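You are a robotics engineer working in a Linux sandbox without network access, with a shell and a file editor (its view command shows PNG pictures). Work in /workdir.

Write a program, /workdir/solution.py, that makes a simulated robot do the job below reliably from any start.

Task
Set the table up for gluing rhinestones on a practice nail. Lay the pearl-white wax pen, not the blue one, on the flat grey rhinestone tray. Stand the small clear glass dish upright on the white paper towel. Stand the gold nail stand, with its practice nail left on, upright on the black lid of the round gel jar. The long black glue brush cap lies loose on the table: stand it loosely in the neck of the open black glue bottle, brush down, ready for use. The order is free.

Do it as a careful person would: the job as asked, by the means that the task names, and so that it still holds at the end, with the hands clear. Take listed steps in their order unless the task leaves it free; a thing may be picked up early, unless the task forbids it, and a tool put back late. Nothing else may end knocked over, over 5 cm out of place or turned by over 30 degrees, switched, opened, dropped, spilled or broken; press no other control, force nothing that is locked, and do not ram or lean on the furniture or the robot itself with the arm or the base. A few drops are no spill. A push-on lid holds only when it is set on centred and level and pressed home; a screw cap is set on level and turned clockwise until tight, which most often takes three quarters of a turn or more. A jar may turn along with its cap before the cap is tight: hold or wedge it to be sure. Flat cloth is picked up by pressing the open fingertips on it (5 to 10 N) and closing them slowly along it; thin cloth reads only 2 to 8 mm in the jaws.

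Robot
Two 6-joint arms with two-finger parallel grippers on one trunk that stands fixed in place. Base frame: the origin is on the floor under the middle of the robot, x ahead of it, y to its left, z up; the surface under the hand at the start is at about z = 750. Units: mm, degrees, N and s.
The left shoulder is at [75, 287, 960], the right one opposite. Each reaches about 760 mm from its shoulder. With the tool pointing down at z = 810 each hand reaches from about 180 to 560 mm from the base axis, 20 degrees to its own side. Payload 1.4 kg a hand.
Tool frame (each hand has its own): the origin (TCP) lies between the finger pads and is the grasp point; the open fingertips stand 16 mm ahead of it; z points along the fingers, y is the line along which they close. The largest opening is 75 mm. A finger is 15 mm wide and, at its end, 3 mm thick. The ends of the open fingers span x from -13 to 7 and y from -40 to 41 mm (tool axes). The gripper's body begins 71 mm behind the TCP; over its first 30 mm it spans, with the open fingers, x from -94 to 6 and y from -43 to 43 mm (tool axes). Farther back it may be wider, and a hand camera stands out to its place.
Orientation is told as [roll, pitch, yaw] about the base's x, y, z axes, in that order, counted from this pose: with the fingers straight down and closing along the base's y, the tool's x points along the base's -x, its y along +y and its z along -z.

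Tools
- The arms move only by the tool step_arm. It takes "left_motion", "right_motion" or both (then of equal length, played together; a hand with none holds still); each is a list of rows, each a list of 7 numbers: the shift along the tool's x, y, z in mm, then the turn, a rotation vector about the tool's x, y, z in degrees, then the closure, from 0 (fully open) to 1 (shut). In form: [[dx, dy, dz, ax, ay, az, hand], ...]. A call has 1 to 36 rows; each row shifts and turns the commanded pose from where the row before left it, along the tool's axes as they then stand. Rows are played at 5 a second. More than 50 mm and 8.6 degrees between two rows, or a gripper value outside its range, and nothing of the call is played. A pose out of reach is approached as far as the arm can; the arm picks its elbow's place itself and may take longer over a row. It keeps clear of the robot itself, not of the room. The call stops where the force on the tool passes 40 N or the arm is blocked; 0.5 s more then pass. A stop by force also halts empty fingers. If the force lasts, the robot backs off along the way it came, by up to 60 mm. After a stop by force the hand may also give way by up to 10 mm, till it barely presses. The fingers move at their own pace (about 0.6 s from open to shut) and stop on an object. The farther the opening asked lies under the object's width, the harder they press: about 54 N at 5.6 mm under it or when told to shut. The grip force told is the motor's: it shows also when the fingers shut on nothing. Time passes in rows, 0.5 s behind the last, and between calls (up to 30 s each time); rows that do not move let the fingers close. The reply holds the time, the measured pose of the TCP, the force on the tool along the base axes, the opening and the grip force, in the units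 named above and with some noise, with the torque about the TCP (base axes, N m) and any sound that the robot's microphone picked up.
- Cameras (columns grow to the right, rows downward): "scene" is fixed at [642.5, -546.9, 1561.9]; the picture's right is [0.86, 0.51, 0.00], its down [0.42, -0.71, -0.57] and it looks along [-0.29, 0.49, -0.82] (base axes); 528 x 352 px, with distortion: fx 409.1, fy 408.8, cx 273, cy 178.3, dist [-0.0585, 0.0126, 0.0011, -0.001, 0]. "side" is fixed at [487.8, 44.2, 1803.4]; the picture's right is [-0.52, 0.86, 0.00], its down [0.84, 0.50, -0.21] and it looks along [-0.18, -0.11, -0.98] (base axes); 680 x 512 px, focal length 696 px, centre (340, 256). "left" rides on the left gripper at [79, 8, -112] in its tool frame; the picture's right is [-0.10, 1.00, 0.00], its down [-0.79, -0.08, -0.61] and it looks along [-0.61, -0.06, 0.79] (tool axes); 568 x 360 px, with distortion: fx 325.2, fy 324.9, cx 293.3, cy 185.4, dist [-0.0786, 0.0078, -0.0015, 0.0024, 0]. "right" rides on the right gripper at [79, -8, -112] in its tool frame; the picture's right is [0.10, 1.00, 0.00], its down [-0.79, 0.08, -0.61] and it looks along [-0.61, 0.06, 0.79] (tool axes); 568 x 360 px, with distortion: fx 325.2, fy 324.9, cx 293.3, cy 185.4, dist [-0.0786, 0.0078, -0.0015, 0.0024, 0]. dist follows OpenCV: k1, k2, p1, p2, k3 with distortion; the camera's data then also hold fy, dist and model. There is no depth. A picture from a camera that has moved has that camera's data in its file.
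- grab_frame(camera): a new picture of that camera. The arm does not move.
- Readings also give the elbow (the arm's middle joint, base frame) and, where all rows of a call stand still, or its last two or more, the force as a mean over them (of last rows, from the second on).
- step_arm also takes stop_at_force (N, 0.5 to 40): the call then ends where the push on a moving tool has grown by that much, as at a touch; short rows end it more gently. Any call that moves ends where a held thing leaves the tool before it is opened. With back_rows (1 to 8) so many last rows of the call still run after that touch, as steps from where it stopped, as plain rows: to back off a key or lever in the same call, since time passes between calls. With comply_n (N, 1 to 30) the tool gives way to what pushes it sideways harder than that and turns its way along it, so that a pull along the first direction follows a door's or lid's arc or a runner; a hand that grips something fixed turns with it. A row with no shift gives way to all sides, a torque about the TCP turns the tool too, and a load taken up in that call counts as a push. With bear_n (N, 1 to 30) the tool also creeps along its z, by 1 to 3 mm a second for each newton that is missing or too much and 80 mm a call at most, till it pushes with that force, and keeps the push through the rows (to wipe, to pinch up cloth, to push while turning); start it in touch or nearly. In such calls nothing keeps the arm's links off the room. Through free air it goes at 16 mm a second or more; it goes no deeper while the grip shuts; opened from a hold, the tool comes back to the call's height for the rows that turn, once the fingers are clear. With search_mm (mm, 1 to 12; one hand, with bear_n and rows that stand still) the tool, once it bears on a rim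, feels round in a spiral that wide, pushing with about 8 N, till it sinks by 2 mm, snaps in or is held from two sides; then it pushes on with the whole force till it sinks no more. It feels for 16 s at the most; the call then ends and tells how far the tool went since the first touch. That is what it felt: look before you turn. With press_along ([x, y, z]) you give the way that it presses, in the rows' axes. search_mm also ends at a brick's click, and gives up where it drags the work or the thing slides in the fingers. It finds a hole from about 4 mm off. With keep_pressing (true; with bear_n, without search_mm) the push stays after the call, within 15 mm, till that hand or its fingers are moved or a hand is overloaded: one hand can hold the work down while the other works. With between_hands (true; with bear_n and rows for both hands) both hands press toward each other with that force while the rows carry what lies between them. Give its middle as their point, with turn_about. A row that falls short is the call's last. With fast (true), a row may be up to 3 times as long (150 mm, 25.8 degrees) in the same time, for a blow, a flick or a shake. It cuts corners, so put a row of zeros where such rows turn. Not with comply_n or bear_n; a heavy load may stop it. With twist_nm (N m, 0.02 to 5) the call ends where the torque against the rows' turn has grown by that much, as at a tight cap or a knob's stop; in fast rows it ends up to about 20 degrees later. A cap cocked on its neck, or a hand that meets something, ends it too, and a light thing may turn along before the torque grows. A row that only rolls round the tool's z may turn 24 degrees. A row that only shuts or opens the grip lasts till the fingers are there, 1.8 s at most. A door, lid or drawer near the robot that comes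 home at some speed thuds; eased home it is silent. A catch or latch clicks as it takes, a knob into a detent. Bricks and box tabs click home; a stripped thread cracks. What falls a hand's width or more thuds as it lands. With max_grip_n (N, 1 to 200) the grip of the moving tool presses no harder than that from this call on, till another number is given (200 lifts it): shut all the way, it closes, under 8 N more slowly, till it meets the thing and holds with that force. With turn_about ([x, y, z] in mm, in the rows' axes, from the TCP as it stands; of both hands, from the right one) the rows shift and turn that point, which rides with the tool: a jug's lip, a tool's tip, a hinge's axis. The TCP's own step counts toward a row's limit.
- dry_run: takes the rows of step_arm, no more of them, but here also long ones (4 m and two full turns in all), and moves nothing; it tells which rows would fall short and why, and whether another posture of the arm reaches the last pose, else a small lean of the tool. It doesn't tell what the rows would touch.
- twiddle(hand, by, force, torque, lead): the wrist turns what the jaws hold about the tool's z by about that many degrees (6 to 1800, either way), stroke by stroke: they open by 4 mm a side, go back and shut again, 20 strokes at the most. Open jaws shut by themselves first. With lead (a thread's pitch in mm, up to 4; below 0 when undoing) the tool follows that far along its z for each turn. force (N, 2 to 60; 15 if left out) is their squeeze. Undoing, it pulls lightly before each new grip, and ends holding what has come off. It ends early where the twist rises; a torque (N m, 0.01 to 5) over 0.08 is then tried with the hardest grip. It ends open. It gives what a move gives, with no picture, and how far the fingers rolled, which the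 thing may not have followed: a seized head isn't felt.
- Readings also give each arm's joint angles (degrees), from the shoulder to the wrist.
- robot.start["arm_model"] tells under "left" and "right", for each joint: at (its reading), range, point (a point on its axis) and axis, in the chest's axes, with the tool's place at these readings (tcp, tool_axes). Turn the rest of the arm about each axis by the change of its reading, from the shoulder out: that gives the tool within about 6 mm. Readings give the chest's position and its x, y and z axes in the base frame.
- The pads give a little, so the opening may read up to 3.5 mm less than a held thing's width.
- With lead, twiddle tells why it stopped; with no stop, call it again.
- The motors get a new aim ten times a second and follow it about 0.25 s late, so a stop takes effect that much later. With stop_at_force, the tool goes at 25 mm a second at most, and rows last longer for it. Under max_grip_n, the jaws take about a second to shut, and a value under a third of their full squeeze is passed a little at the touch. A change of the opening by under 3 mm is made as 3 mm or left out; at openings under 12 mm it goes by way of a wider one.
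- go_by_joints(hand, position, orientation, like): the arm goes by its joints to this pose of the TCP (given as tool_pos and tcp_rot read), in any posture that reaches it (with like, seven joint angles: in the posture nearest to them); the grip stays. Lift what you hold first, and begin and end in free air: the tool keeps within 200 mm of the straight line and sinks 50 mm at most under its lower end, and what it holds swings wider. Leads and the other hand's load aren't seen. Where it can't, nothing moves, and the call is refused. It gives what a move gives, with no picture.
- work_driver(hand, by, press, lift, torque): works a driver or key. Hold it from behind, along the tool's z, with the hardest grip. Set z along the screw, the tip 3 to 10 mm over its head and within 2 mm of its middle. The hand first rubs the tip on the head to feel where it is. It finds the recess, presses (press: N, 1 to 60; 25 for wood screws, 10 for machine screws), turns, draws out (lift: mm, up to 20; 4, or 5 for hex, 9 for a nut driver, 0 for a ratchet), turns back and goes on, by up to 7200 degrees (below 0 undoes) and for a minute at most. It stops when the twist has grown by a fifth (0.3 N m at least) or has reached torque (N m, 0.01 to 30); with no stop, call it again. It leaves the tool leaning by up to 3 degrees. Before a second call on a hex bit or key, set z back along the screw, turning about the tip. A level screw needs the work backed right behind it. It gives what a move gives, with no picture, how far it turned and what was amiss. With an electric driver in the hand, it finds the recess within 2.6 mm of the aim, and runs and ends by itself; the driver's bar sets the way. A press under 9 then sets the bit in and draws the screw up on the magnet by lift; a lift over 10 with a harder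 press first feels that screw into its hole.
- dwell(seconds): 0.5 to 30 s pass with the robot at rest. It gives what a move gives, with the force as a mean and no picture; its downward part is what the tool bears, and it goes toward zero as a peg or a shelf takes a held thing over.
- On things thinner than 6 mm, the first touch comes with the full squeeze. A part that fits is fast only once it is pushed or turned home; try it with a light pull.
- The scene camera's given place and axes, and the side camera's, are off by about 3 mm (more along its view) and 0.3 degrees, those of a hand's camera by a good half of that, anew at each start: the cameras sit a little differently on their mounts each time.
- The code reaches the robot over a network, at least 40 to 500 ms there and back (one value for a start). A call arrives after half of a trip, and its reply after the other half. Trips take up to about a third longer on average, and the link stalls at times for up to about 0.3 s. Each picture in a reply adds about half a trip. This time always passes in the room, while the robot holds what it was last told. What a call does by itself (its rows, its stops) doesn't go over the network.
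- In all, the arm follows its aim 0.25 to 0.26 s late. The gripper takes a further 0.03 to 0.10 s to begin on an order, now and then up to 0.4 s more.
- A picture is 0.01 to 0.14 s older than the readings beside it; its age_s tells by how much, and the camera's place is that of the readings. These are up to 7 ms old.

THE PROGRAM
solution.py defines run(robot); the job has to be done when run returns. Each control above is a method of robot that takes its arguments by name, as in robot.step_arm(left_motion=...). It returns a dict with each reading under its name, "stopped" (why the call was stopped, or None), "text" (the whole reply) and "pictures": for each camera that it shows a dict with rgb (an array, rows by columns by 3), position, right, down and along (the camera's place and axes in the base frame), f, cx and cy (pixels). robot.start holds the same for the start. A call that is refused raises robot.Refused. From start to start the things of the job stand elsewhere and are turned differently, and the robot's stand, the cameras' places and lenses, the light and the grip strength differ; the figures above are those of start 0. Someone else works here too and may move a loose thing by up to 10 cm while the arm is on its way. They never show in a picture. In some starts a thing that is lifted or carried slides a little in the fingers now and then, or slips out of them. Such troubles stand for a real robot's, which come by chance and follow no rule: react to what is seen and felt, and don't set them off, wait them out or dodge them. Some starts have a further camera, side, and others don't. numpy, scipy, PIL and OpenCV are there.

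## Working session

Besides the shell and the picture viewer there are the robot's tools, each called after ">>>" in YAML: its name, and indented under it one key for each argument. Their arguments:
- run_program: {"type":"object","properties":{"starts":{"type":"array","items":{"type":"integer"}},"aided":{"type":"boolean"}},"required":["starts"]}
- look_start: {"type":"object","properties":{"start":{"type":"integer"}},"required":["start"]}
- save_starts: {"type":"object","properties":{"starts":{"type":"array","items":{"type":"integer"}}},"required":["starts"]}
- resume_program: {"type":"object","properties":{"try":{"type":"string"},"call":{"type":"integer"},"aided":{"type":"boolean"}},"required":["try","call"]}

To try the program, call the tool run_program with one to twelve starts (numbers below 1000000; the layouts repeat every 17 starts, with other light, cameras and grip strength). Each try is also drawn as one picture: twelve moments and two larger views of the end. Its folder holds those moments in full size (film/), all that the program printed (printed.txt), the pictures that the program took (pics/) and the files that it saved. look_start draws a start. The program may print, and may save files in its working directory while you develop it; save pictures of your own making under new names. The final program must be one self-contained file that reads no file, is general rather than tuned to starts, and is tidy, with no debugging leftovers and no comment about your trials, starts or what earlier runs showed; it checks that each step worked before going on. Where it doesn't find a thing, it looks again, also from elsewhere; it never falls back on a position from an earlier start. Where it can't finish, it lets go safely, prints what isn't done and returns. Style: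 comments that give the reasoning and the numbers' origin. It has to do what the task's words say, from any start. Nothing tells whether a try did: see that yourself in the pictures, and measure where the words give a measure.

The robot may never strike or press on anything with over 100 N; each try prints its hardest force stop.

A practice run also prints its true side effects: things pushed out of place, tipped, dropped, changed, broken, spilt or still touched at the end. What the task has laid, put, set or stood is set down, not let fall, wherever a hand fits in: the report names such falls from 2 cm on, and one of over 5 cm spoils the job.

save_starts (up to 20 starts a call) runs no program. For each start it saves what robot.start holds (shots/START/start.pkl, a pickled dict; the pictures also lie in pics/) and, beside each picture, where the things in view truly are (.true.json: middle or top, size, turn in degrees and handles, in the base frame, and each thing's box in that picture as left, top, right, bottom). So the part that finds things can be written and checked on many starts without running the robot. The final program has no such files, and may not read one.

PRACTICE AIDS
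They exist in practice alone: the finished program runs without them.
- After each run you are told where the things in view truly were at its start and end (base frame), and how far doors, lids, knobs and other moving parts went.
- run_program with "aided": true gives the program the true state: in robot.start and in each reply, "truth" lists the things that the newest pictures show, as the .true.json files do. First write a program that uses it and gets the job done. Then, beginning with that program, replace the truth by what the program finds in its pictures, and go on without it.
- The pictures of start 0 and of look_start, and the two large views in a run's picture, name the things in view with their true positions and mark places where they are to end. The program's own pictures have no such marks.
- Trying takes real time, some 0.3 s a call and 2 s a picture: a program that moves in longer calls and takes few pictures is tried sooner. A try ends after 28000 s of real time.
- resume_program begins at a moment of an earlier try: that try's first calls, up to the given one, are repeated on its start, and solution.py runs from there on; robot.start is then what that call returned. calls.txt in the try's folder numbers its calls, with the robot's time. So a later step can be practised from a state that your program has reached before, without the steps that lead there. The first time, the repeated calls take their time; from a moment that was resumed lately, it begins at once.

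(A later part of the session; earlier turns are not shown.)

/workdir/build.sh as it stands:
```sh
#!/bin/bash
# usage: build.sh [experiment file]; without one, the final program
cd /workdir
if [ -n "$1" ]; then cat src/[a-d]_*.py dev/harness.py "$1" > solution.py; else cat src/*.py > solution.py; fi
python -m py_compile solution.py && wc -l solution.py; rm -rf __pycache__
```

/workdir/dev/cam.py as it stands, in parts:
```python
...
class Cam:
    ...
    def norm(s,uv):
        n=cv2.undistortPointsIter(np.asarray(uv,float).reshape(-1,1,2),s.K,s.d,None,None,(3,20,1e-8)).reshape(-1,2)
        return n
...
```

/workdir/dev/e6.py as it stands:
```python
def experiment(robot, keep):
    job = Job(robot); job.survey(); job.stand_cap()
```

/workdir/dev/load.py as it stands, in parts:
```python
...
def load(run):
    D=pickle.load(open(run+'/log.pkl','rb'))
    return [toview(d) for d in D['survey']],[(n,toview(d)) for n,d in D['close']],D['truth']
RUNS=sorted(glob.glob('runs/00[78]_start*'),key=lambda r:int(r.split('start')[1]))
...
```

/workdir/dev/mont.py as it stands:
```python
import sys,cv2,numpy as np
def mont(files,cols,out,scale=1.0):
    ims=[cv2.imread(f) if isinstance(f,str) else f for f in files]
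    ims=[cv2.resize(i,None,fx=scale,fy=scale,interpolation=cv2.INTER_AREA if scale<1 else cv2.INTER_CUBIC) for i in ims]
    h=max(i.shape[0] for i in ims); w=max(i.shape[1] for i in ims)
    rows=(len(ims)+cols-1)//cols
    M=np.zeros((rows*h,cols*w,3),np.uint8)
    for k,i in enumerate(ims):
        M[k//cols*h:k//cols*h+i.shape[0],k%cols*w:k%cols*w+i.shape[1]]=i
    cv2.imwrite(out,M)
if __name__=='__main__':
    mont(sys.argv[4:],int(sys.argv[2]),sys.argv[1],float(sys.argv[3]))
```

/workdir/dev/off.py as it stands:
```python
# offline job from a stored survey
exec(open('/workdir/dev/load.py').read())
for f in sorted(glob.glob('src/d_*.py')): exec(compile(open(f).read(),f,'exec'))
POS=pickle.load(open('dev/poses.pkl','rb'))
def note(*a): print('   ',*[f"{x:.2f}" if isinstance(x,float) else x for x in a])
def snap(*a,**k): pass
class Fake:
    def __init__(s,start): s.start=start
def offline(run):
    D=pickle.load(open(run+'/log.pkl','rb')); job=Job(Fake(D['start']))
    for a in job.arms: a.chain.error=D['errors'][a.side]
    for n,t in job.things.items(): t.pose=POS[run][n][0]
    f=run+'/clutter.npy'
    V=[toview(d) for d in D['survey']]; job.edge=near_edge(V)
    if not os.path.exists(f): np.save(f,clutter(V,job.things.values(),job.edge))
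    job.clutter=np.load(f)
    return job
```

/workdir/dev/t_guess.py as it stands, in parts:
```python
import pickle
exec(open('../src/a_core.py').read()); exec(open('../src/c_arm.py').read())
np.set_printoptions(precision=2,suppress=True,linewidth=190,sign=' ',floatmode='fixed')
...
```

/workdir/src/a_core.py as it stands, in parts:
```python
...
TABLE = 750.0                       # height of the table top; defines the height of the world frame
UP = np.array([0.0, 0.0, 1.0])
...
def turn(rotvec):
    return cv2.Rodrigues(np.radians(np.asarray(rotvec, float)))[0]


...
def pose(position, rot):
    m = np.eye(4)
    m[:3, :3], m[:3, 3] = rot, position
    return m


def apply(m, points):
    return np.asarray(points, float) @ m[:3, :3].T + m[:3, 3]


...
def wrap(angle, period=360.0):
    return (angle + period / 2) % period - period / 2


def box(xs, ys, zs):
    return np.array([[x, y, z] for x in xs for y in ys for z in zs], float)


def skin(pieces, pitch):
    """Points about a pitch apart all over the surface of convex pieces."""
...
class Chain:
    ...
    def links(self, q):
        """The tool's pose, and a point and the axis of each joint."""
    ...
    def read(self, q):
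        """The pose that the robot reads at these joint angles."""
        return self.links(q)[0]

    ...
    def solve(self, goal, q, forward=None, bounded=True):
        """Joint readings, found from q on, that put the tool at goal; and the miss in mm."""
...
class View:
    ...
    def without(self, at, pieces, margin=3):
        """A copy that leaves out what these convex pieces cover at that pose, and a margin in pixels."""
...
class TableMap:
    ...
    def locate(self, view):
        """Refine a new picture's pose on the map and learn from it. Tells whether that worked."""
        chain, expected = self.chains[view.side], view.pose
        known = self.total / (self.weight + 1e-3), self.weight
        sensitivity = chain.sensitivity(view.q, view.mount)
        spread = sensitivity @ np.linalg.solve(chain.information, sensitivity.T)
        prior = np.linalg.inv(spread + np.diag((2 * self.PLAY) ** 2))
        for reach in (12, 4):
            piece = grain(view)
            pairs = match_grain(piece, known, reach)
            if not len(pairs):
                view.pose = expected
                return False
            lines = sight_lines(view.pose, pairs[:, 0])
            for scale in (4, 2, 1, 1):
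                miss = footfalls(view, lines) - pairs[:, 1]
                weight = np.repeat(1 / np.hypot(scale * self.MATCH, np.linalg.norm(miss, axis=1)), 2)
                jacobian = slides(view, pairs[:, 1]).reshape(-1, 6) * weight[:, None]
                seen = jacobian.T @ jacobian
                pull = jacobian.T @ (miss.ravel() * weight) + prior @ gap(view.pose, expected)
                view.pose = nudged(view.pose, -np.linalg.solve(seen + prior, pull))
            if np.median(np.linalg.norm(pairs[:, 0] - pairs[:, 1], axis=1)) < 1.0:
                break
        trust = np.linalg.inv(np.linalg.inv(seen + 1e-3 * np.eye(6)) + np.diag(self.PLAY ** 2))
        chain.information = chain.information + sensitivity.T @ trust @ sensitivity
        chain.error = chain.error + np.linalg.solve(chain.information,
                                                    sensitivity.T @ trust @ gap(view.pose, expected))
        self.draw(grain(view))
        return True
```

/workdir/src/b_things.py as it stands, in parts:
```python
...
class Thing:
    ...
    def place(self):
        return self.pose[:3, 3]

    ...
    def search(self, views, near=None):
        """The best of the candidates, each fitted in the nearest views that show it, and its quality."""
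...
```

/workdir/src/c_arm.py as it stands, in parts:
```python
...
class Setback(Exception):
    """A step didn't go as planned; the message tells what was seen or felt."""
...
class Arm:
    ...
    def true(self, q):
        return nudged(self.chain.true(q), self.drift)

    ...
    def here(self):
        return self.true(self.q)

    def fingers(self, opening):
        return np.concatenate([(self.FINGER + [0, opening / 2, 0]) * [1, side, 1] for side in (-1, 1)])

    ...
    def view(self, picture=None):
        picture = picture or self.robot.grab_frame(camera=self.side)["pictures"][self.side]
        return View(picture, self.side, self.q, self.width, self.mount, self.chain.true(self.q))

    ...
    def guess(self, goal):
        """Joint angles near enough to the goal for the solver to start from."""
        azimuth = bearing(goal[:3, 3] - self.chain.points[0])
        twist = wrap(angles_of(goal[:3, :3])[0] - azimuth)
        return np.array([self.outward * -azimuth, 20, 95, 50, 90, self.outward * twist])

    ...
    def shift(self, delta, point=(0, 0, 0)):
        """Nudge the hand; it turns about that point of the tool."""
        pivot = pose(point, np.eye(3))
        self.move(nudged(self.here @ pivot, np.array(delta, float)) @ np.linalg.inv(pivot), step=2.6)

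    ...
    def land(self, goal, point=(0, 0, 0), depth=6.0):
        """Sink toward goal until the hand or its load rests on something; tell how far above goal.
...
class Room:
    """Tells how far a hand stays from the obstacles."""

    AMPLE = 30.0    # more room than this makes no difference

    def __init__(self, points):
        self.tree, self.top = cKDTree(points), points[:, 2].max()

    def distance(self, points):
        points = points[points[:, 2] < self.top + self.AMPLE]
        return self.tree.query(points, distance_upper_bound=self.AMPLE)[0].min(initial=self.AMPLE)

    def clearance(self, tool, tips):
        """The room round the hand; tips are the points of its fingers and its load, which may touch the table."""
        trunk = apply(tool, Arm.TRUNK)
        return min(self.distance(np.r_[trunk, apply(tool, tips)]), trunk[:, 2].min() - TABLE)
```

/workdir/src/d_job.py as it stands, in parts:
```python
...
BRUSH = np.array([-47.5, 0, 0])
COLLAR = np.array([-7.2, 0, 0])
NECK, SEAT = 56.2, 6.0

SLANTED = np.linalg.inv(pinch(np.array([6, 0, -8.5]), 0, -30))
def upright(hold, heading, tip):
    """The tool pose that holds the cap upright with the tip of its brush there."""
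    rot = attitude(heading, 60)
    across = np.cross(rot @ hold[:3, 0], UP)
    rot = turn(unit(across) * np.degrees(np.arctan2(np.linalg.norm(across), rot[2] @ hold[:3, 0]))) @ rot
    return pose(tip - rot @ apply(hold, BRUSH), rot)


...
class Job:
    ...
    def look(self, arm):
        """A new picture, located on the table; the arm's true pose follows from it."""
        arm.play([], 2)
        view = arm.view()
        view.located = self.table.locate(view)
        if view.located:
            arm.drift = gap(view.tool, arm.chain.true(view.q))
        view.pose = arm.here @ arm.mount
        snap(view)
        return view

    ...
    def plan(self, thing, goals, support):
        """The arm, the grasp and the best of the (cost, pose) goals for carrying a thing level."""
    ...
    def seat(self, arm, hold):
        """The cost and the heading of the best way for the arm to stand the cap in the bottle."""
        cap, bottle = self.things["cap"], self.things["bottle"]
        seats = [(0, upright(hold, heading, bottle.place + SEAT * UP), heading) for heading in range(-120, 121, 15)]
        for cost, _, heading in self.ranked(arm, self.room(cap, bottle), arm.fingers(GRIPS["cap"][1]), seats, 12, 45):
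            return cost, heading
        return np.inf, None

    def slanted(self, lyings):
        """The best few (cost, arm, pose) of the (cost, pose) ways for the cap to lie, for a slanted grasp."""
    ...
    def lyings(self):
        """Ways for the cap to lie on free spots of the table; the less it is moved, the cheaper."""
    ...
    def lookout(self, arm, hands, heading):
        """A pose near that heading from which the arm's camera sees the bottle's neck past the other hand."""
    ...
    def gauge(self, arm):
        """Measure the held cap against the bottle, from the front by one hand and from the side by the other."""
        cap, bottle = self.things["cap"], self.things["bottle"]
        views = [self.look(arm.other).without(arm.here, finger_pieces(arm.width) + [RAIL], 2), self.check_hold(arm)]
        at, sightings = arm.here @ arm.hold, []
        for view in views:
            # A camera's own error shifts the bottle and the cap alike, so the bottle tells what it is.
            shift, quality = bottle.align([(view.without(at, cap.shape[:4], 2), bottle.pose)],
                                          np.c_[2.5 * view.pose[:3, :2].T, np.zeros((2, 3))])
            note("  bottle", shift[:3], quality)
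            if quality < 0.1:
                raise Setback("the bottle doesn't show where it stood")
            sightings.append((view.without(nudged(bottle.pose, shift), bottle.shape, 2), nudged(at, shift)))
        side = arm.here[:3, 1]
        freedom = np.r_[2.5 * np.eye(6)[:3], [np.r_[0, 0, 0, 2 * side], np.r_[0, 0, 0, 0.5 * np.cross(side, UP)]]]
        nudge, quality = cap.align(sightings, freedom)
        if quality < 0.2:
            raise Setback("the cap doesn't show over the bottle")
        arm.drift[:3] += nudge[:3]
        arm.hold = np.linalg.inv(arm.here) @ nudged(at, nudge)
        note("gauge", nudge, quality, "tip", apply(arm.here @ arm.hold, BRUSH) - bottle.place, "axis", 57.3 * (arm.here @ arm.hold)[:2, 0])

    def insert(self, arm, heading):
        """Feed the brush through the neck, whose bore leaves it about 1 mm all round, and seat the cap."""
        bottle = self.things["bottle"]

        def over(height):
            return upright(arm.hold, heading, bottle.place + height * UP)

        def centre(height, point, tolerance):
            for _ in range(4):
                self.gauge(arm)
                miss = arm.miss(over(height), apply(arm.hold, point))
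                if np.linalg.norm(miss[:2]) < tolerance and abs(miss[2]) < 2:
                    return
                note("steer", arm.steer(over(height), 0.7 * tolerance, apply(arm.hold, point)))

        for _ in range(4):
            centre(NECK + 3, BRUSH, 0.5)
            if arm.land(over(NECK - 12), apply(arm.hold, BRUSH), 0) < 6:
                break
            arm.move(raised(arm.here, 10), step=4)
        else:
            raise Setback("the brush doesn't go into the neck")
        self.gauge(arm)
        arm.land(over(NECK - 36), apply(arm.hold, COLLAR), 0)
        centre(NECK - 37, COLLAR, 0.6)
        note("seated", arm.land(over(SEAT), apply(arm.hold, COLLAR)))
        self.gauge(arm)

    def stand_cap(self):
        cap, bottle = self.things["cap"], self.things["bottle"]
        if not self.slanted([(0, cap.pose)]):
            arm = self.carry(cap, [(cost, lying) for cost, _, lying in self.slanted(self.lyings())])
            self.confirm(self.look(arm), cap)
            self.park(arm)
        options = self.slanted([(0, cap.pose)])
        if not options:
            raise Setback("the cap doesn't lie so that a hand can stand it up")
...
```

View /workdir/v/a.png

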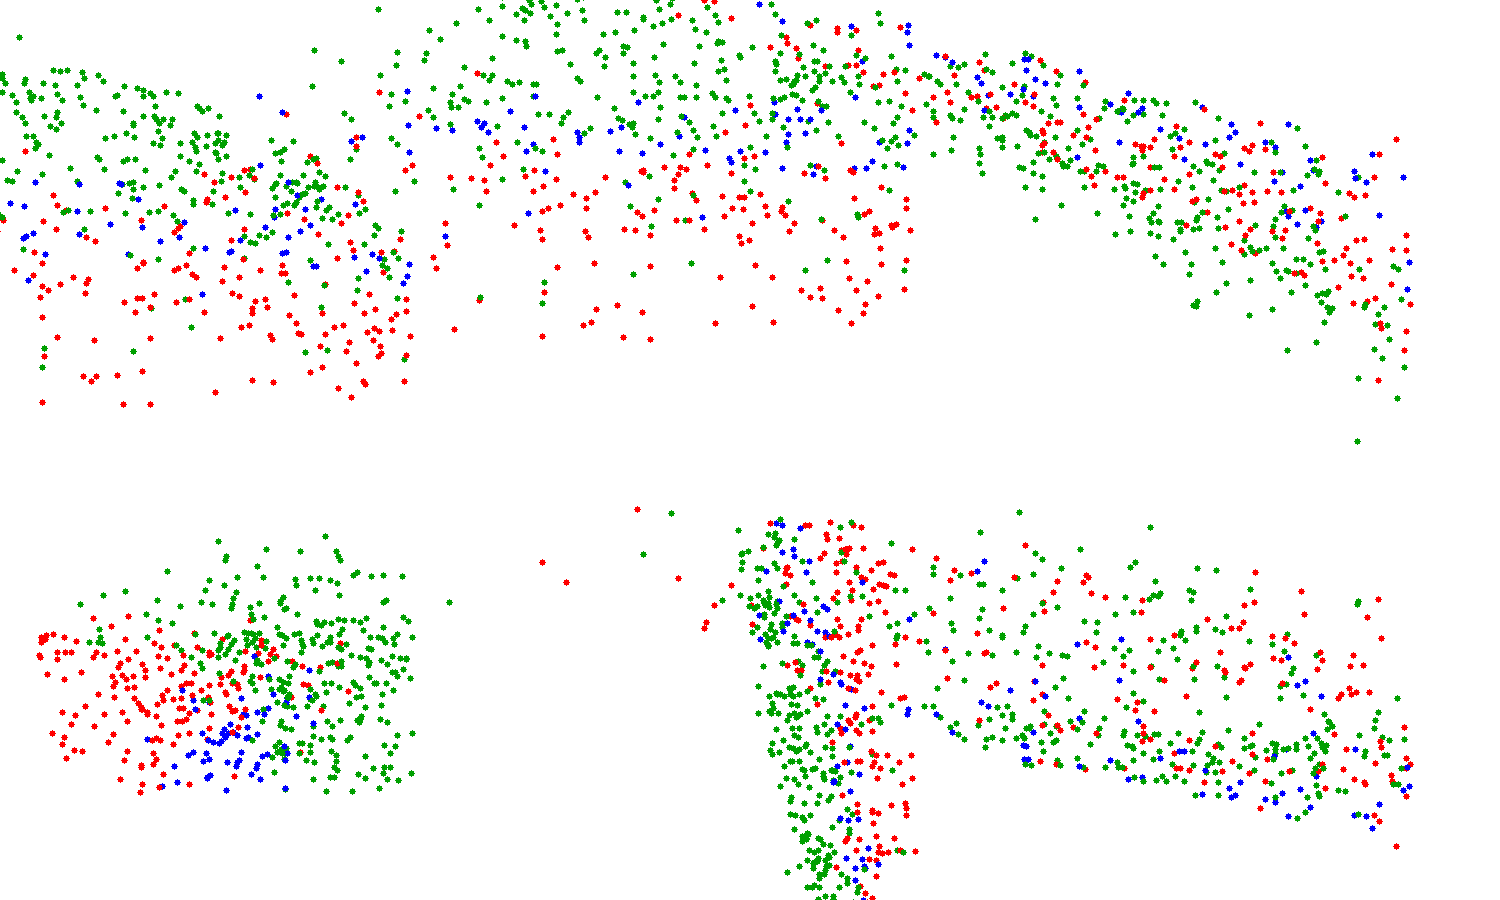

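```bash
cd /workdir; cat > dev/t_dry3.py <<'E'
exec(open('/workdir/dev/load.py').read())
import re
S=[]
for run in ('013_start19','013_start20'):
    D=pickle.load(open(f'runs/{run}/log.pkl','rb'))
    class F: start=D['start']
    A={s:Arm(F,s) for s in ('left','right')}
    for s in A:
        cmd=A[s].chain.read(A[s].q)
        for n,kw,r in D['log'][:2]:
            for row in kw.get(s+'_motion',[]): cmd=cmd@pose(row[:3],turn(row[3:6]))
        A[s].cmd=cmd; A[s].q0=A[s].chain.solve(cmd,A[s].guess(cmd),A[s].chain.read)[0]
    for (side,goal,q,n,r),(_,kw,_) in zip(D['dry'],D['log'][2:]):
        a=A[side]; m=re.search(r'\(row (\d+):',r['text']); first=int(m[1]) if m else 99
        cmd,q=a.cmd,a.q0
        for i,row in enumerate(kw[side+'_motion'],1):
            cmd=cmd@pose(row[:3],turn(row[3:6])); q=a.chain.solve(cmd,q,a.chain.read)[0]
            if i>first: break
            _,pts,_=a.chain.links(q)
            P=np.r_[pts[2:],apply(cmd,[[0,0,-100],[-80,0,-100],[0,0,0],[80,0,-115]])]*[1,a.outward,1]
            S.append((i==first,P,q,side))
pickle.dump(S,open('/tmp/dry2.pkl','wb'))
E
python dev/t_dry3.py; cat > dev/t_dry4.py <<'E'
exec(open('/workdir/dev/load.py').read())
S=pickle.load(open('/tmp/dry2.pkl','rb'))
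bad=np.array([s[0] for s in S]); P=np.array([s[1] for s in S]); print(len(S),bad.sum())
im=np.full((900,1600,3),255,'u1')
for k in range(8):
    for b in (0,1):
        for p in P[bad==b,k]:
            cv2.circle(im,(int(400*(k%4)+250-p[1]*0.6),int(450*(k//4)+440-p[0]*1.3)),1+b,(0,0,255) if b else (0,160,0),-1)
cv2.imwrite('v/a.png',im)
E
python dev/t_dry4.py
```

```text
5655 232
```

View /workdir/v/a.png

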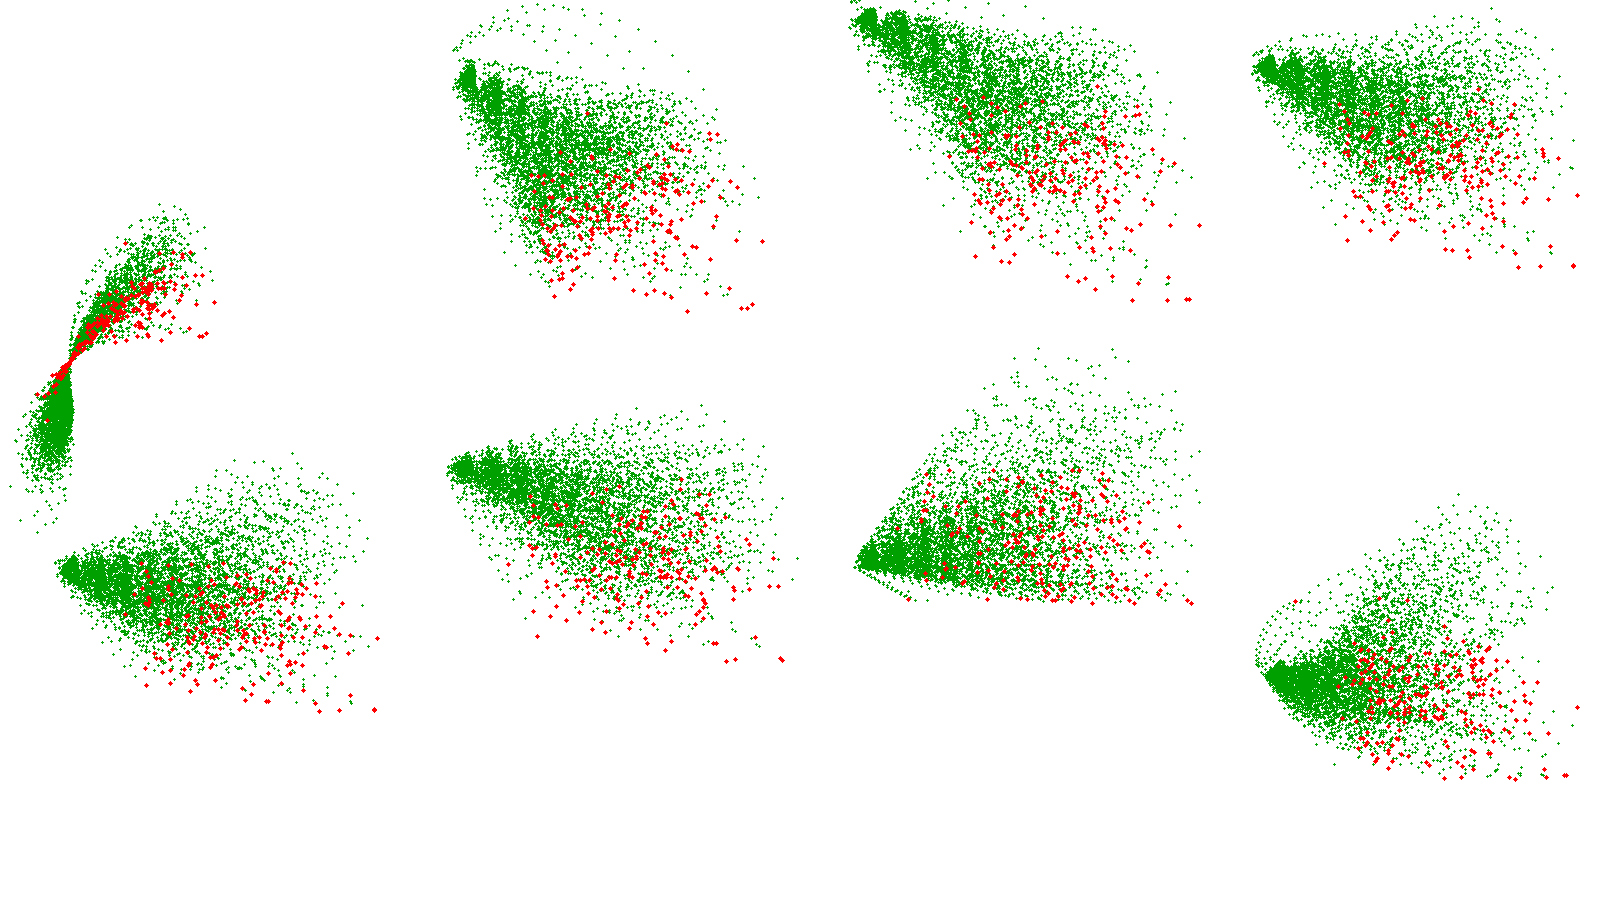

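```bash
cd /workdir; cat > dev/t_dry5.py <<'E'
exec(open('/workdir/dev/load.py').read())
from scipy.optimize import differential_evolution
S=pickle.load(open('/tmp/dry2.pkl','rb'))
bad=np.array([s[0] for s in S]); P=np.array([s[1] for s in S])
def dist(p,x):
    d=np.maximum(np.stack([p[...,0]-x[0],abs(p[...,1])-x[1],p[...,2]-x[2]],-1),0)
    return np.linalg.norm(d,axis=-1)
def margin(x): return (dist(P,x)-x[3:]).min(1)
def cost(x):
    m=margin(x); return (np.where(bad,3*np.maximum(m+2,0),np.maximum(2-m,0))**0.7).sum()
r=differential_evolution(cost,[(0,170),(0,400),(800,1300)]+[(0,140)]*8,seed=1,maxiter=250,popsize=12,tol=1e-4)
m=margin(r.x); print(r.x,r.fun,(m[bad]>0).sum(),np.sort(m[bad])[-10:],(m[~bad]<0).sum(),np.sort(m[~bad])[:10])
print(np.bincount((dist(P,r.x)-r.x[3:]).argmin(1)[bad]))
E
time python dev/t_dry5.py
```

```text
[ 165.23  233.26  846.23   66.77   86.84   97.78   86.52   57.45   29.20   58.74   26.10] 167.25835139583705 8 [-0.53 -0.27  0.28  0.52  2.30  3.25  3.30  4.43  4.64  7.86] 21 [-7.80 -2.75 -2.34 -1.86 -1.48 -1.26 -1.11 -0.99 -0.97 -0.88]
[   0    0    0    2    5    0    6  219]
real	1m34.160s
user	1m11.055s
sys	0m23.080s
```

```bash
cd /workdir; rm -rf /tmp/src_ctx4; cp -r src /tmp/src_ctx4; python - <<'E'
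import re
def sub(f,a,b,c=1):
    s=open(f).read(); assert s.count(a)>=1,(f,a); open(f,'w').write(s.replace(a,b) if c==0 else s.replace(a,b,c))
sub('src/a_core.py','''        chain, expected = self.chains[view.side], view.pose
''','''        chain, assumed = self.chains[view.side], view.pose
        expected = chain.true(view.q) @ view.mount
''')
sub('src/a_core.py','view.pose = expected\n','view.pose = assumed\n')
sub('src/c_arm.py','self.mount, self.chain.true(self.q))','self.mount, self.here)')
sub('src/c_arm.py','''    AMPLE = 30.0    # more room than this makes no difference

    def __init__(self, points):
''','''    AMPLE = 30.0    # more room than this makes no difference
    # The front of the robot's own stand as dry_run reveals it, and 15 mm for the readings' error.
    STAND = skin([box((120, 180), (-248, 248), (TABLE, 861))], 8.0)

    def __init__(self, points):
        points = np.r_[points, self.STAND]
''')
s=open('src/d_job.py').read()
a=s.index('    def insert(self'); b=s.index('    def stand_cap')
s=s[:a]+'''    def pass_rim(self, arm, heading, point):
        """Bring a point on the cap's axis down past the rim of the neck. Tells whether that worked.

        The fit leaves about 1 mm, and each small motion scatters by half of that. So the cap hovers
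        and is measured after every motion, and it goes down only from where it happens to be right.
        """
        tip = self.things["bottle"].place + (NECK + BRUSH[0] - point[0]) * UP
        for _ in range(70):
            self.gauge(arm)
            pivot = apply(arm.hold, point)
            miss = arm.miss(upright(arm.hold, heading, tip), pivot)
            note("   rim", miss)
            if miss[2] > 2.2:
                return True
            step = miss * Arm.GAIN
            step[2] = -2.5 if np.linalg.norm(miss[:2]) < 0.7 and miss[2] > -4 else 0.7 * (miss[2] + 2.5)
            arm.shift(step, pivot)
        return False

    def insert(self, arm, heading):
        """Feed the brush through the neck and bring the cap's collar down over it."""
        if not self.pass_rim(arm, heading, BRUSH):
            raise Setback("the brush doesn't go into the neck")
        for depth in (18, 35):
            arm.land(upright(arm.hold, heading, self.things["bottle"].place + (NECK - depth) * UP), apply(arm.hold, COLLAR), 0)
            self.gauge(arm)
        for again in range(3):
            note("seated", self.pass_rim(arm, heading, COLLAR))
            if again < 2:
                arm.shift([0, 0, 8, 0, 0, 0])

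'''+s[b:]
s=s.replace('''        view = arm.view()
        view.pose, at = arm.here @ arm.mount, arm.here @ arm.hold
        side = arm.here[:3, 1]
''','''        view, at, side = arm.view(), arm.here @ arm.hold, arm.here[:3, 1]
''')
s=s.replace("views = [self.look(arm.other).without(","views = [arm.other.view().without(")
s=s.replace("        at, sightings = arm.here @ arm.hold, []\n","        snap(views[0])\n        at, sightings = arm.here @ arm.hold, []\n")
s=s.replace("NECK, SEAT = 56.2, 6.0","NECK, SEAT = 56.2, 11.5")
open('src/d_job.py','w').write(s)
E
cat dev/t_plan.py
```

```text
exec(open('/workdir/dev/off.py').read())
for run in RUNS:
    job=offline(run); print(run[-2:],len(job.clutter),job.edge); t0=time.time(); T=job.things
    for n,s,h in (("pen", "tray", 8), ("dish", "towel", 1.5), ("stand", "jar", 45)):
        T[n].pose=T[s].pose@pose((h+T[n].rest)*UP,np.eye(3))
    try:
        o=job.slanted([(0,T['cap'].pose)])
        if not o:
            T['cap'].pose=job.plan(T['cap'],[(c,m) for c,_,m in job.slanted(job.lyings())],None)[2]
            o=job.slanted([(0,T['cap'].pose)])
        t1=time.time()
        c,arm,_=o[0]; cost,heading=job.seat(arm,SLANTED); note('holder',arm.side,c,cost,heading,T['cap'].place)
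        pts=np.r_[Arm.TRUNK,arm.fingers(34)]
        hands=[apply(upright(SLANTED,heading,T['bottle'].place+h*UP),pts) for h in (6,36,66)]
        for d in (60,120): job.lookout(arm.other,hands,heading+d*arm.outward)
    except Setback as e: print(e)
    print('    time',round(t1-t0,1),round(time.time()-t1,1))
```

```bash
cd /workdir; cat > dev/t_plan.py <<'E'
exec(open('/workdir/dev/off.py').read())
from multiprocessing import Pool
import io,contextlib
def one(run):
  with contextlib.redirect_stdout(io.StringIO()) as f:
    job=offline(run); print(run[-2:],'edge',job.edge); t0=time.time(); T=job.things
    for n,s,h in (("pen", "tray", 8), ("dish", "towel", 1.5), ("stand", "jar", 45)):
        goals=[((wrap(yaw, 180) / 20) ** 2 if T[n].period else 0, T[s].pose @ pose((h + T[n].rest) * UP, turn([0, 0, yaw]))) for yaw in range(0, 360, 15)]
        try: T[n].pose=job.plan(T[n],goals,T[s])[2]
        except Setback as e: print(e)
    try:
        o=job.slanted([(0,T['cap'].pose)])
        if not o:
            T['cap'].pose=job.plan(T['cap'],[(c,m) for c,_,m in job.slanted(job.lyings())],None)[2]
            o=job.slanted([(0,T['cap'].pose)])
        c,arm,_=o[0]; cost,heading=job.seat(arm,SLANTED); m=upright(SLANTED,heading,T['bottle'].place+SEAT*UP)
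        note('holder',arm.side,c,cost,heading,T['cap'].place[:2],T['bottle'].place[:2],'elbow',arm.chain.solve(m,arm.guess(m))[0][2])
        hands=[apply(upright(SLANTED,heading,T['bottle'].place+h*UP),np.r_[Arm.TRUNK,arm.fingers(18)]) for h in (SEAT,35,NECK+8)]
        job.lookout(arm.other,hands,heading+110*arm.outward)
    except Setback as e: print(e)
  return f.getvalue()
with Pool(8) as p:
    for t in p.imap(one,RUNS): print(t.replace('[ ','[').replace('.00','').replace('\n   ',' |').replace('plan ','').replace('  ',' '),end='')
E
nproc; OMP_NUM_THREADS=1 python dev/t_plan.py
```

```text
2
17 edge 266.0 | pen 0.58 left [-68.32 -0  0] [ 80.71  -0 -180] | dish 2.08 left [15 16  0] [138.92 -0 180] | stand 2.10 right [-15 16 -0] [180 -0 180] | cap 3.68 right [-1.32 16 0] [150  -0 -180] | holder right 0.54 0 30 [346 -75] [495.93 -55.63] elbow 130.95 | lookout -80 4.45 [-80 40 -0] 250 30
18 edge 222.0 | pen 8.22 left [-100.73  32  0] [-121.91  -0 -180] | dish 2.48 left [75  8  0] [ 79.15  -0 -180] | stand 2.09 right [ 0 16  0] [165 -0 180] | cap 4.40 right [-1.15 16 0] [-150  -0 180] | holder left 0.67 0 -45 [327  25] [426.53 -66.85] elbow 121.01 | lookout 65 4.38 [65 40  0] 230 23.43
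19 edge 270.0 | pen 1.13 left [13.27 -0 0] [90.36 -0 180] | dish 2.67 left [-105  -0  0] [-26.10 -0 180] | stand 2.08 right [ 0 16  0] [165 -0 180] | cap 2.68 right [-0.50 8 0] [-140  -0 -180] | holder left 1.06 0.01 -60 [375  0] [357.62 -72.78] elbow 132.04 | lookout 50 4.33 [65 40  0] 230 30
20 edge 270.0 | pen 1.15 left [-6.53 -0 0] [-99.43  -0 -180] | dish 1.51 left [15 16  0] [153.33 -0 180] | stand 2.95 right [-15 -0  0] [-45 -0 180] | cap 3.89 right [-1.37 8 -0] [-130  -0 -180] | holder left 1.07 0 -45 [400  0] [471.30 -80.24] elbow 111.40 | lookout 65 4.40 [65 40  0] 230 23.74
21 edge 270.0 | pen 1.45 left [-2.14 -0 0] [-108.23  -0 -180] | dish 3.52 left [15 16  0] [138.06 -0 180] | stand 2.17 right [-15 16 -0] [180 -0 180] | cap 2.97 right [-2.67 -0 0] [-90  -0 -180] | holder right 0.37 0 15 [325 -125] [470.20 -142.58] elbow 144.46 | lookout -95 4.54 [-95 40  0] 250 30
22 edge 314.0 | pen 2.54 left [-12.07  8 -0] [-90.62  -0 -180] | dish 4.50 left [75 16  0] [ 93.26  -0 -180] | stand 2.08 right [ 0 16  0] [165 -0 180] | cap 5.14 left [-1.49 16 0] [-120  -0 -180] | holder left 1.71 0 -45 [444  50] [387.60  1.73] elbow 140.91 | lookout 65 4.25 [65 40  0] 230 23.85
23 edge 270.0 | pen 1.23 left [-77.11 -0  0] [-89.49 -0 180] | dish 1.42 left [15 -0 0] [-131  -0 180] | stand 2.15 right [ 0 16  0] [165 -0 180] | cap 2.50 right [-0.85 8 -0] [-140  -0 -180] | holder left 0.83 0 -45 [375  0] [408.70 -99.12] elbow 118.42 | lookout 65 4.37 [65 40  0] 230 24.07
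24 edge 266.0 | pen 3.04 left [-3.57 -0 0] [-88.12 -0 180] | dish 1.53 left [-15  8  0] [168.79  -0 -180] | stand 2.13 right [ 0 16  0] [165 -0 180] | cap 3.89 right [-0.43 8 0] [-150  -0 180] | holder left 1.60 0 -45 [321  0] [390.44 -71.47] elbow 128.17 | lookout 65 4.33 [65 40  0] 230 23.78
25 edge 266.0 | pen 2.62 left [-90.35  8  0] [98.96 -0 180] | dish 1.63 left [75 -0 0] [168.83 -0 180] | stand 2.11 right [-15 16 -0] [180 -0 180] | cap 2.56 right [-1.89 -0 0] [-140  -0 -180] | holder left 1.01 0 -45 [346 -50] [425.09 -140.61] elbow 104.56 | lookout 65 4.50 [65 40  0] 250 30
26 edge 218.0 | pen 2.01 left [-78.69 -0  0] [-3.29 -0 180] | dish 2.34 left [ 0 16  0] [168.59  -0 -180] | stand 2.17 right [ 0 16  0] [165 -0 180] | cap 3.45 right [-1.32 -0 0] [-160  -0 -180] | holder left 1.18 0.08 -15 [298  0] [452.89 -25.24] elbow 118.86 | lookout 95 5.23 [95 30 -0] 275 30
27 edge 270.0 | pen 0.91 left [-11.54  8  0] [163.04 -0 180] | dish 1.80 left [ 0 16  0] [169.19 -0 180] | stand 2.18 right [ 0 16  0] [165 -0 180] | cap 3.20 right [-0.42 8 0] [-140  -0 -180] | holder left 1.27 0 -45 [350 -50] [479.38 -99.53] elbow 100.16 | lookout 65 4.54 [65 40  0] 250 28.07
28 edge 314.0 | pen 0.86 left [7.74 -0 0] [105.01 -0 180] | dish 2.94 left [60 24 -0] [93.14 -0 180] | stand 2.02 right [-15 16 -0] [180 -0 180] | cap 3.45 right [-1.11 8 0] [-130  -0 -180] | holder left 1.16 0 -45 [369 -50] [511.08 -135.31] elbow 81.59 | lookout 65 4.52 [65 40  0] 230 23.51
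29 edge 262.0 | pen 0.63 left [-24.42 -0  0] [-94.25  -0 -180] | dish 2.30 left [75  8  0] [78.76 -0 180] | stand 2.05 right [ 0 16  0] [165 -0 180] | cap 5.36 right [-0.99 8 0] [-130  -0 -180] | holder left 1.18 0 -45 [392 -25] [416.64 -80.18] elbow 122.85 | lookout 65 4.38 [65 40  0] 250 30
30 edge 262.0 | pen 0.81 left [5.04 -0 0] [-90.45  -0 -180] | dish 2.42 left [-60  8  0] [-176.75  -0 -180] | stand 2.11 right [ 0 16  0] [165 -0 180] | cap 2.56 right [-1.19 8 -0] [-130  -0 -180] | holder left 1.01 0 -45 [392  0] [479.60 -86.98] elbow 99.72 | lookout 65 4.62 [50 40  0] 250 30
31 edge 266.0 | pen 1.60 left [-124.35  -0  0] [-89.58 -0 180] | dish 3.04 left [60 -0 0] [18.96 -0 180] | stand 2.09 right [ 0 16  0] [165 -0 180] | cap 3.57 right [-0.50 16 0] [-130  -0 -180] | holder left 1.01 0 -45 [396  25] [493.14 -66.69] elbow 101.83 | lookout 65 4.57 [65 40  0] 230 21.44
32 edge 318.0 | pen 1.24 left [21.12 -0 0] [-96.15  -0 -180] | dish 3.75 left [-75 16  0] [-116.14  -0 -180] | stand 2.36 right [ 0 24  0] [165 -0 180] | cap 3.96 left [-0.50 16 0] [130 -0 180] | holder right 1.12 0.02 15 [373  25] [549.62 -32.14] elbow 105.69 | lookout -95 4.88 [-80 40 -0] 250 30
33 edge 266.0 | pen 0.34 left [-8.36 -0 0] [-68.03 -0 180] | dish 3.06 left [15 8 -0] [138.74  -0 -180] | stand 2.17 right [ 0 16  0] [165 -0 180] | cap 3.21 right [-0.79 8 0] [-130  -0 -180] | holder left 1.20 0 -45 [396 -25] [495.04 -73.44] elbow 101.58 | lookout 65 4.62 [50 40  0] 250 30
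```

```bash
cd /workdir; ./build.sh dev/e6.py
```

```text
1337 solution.py
```

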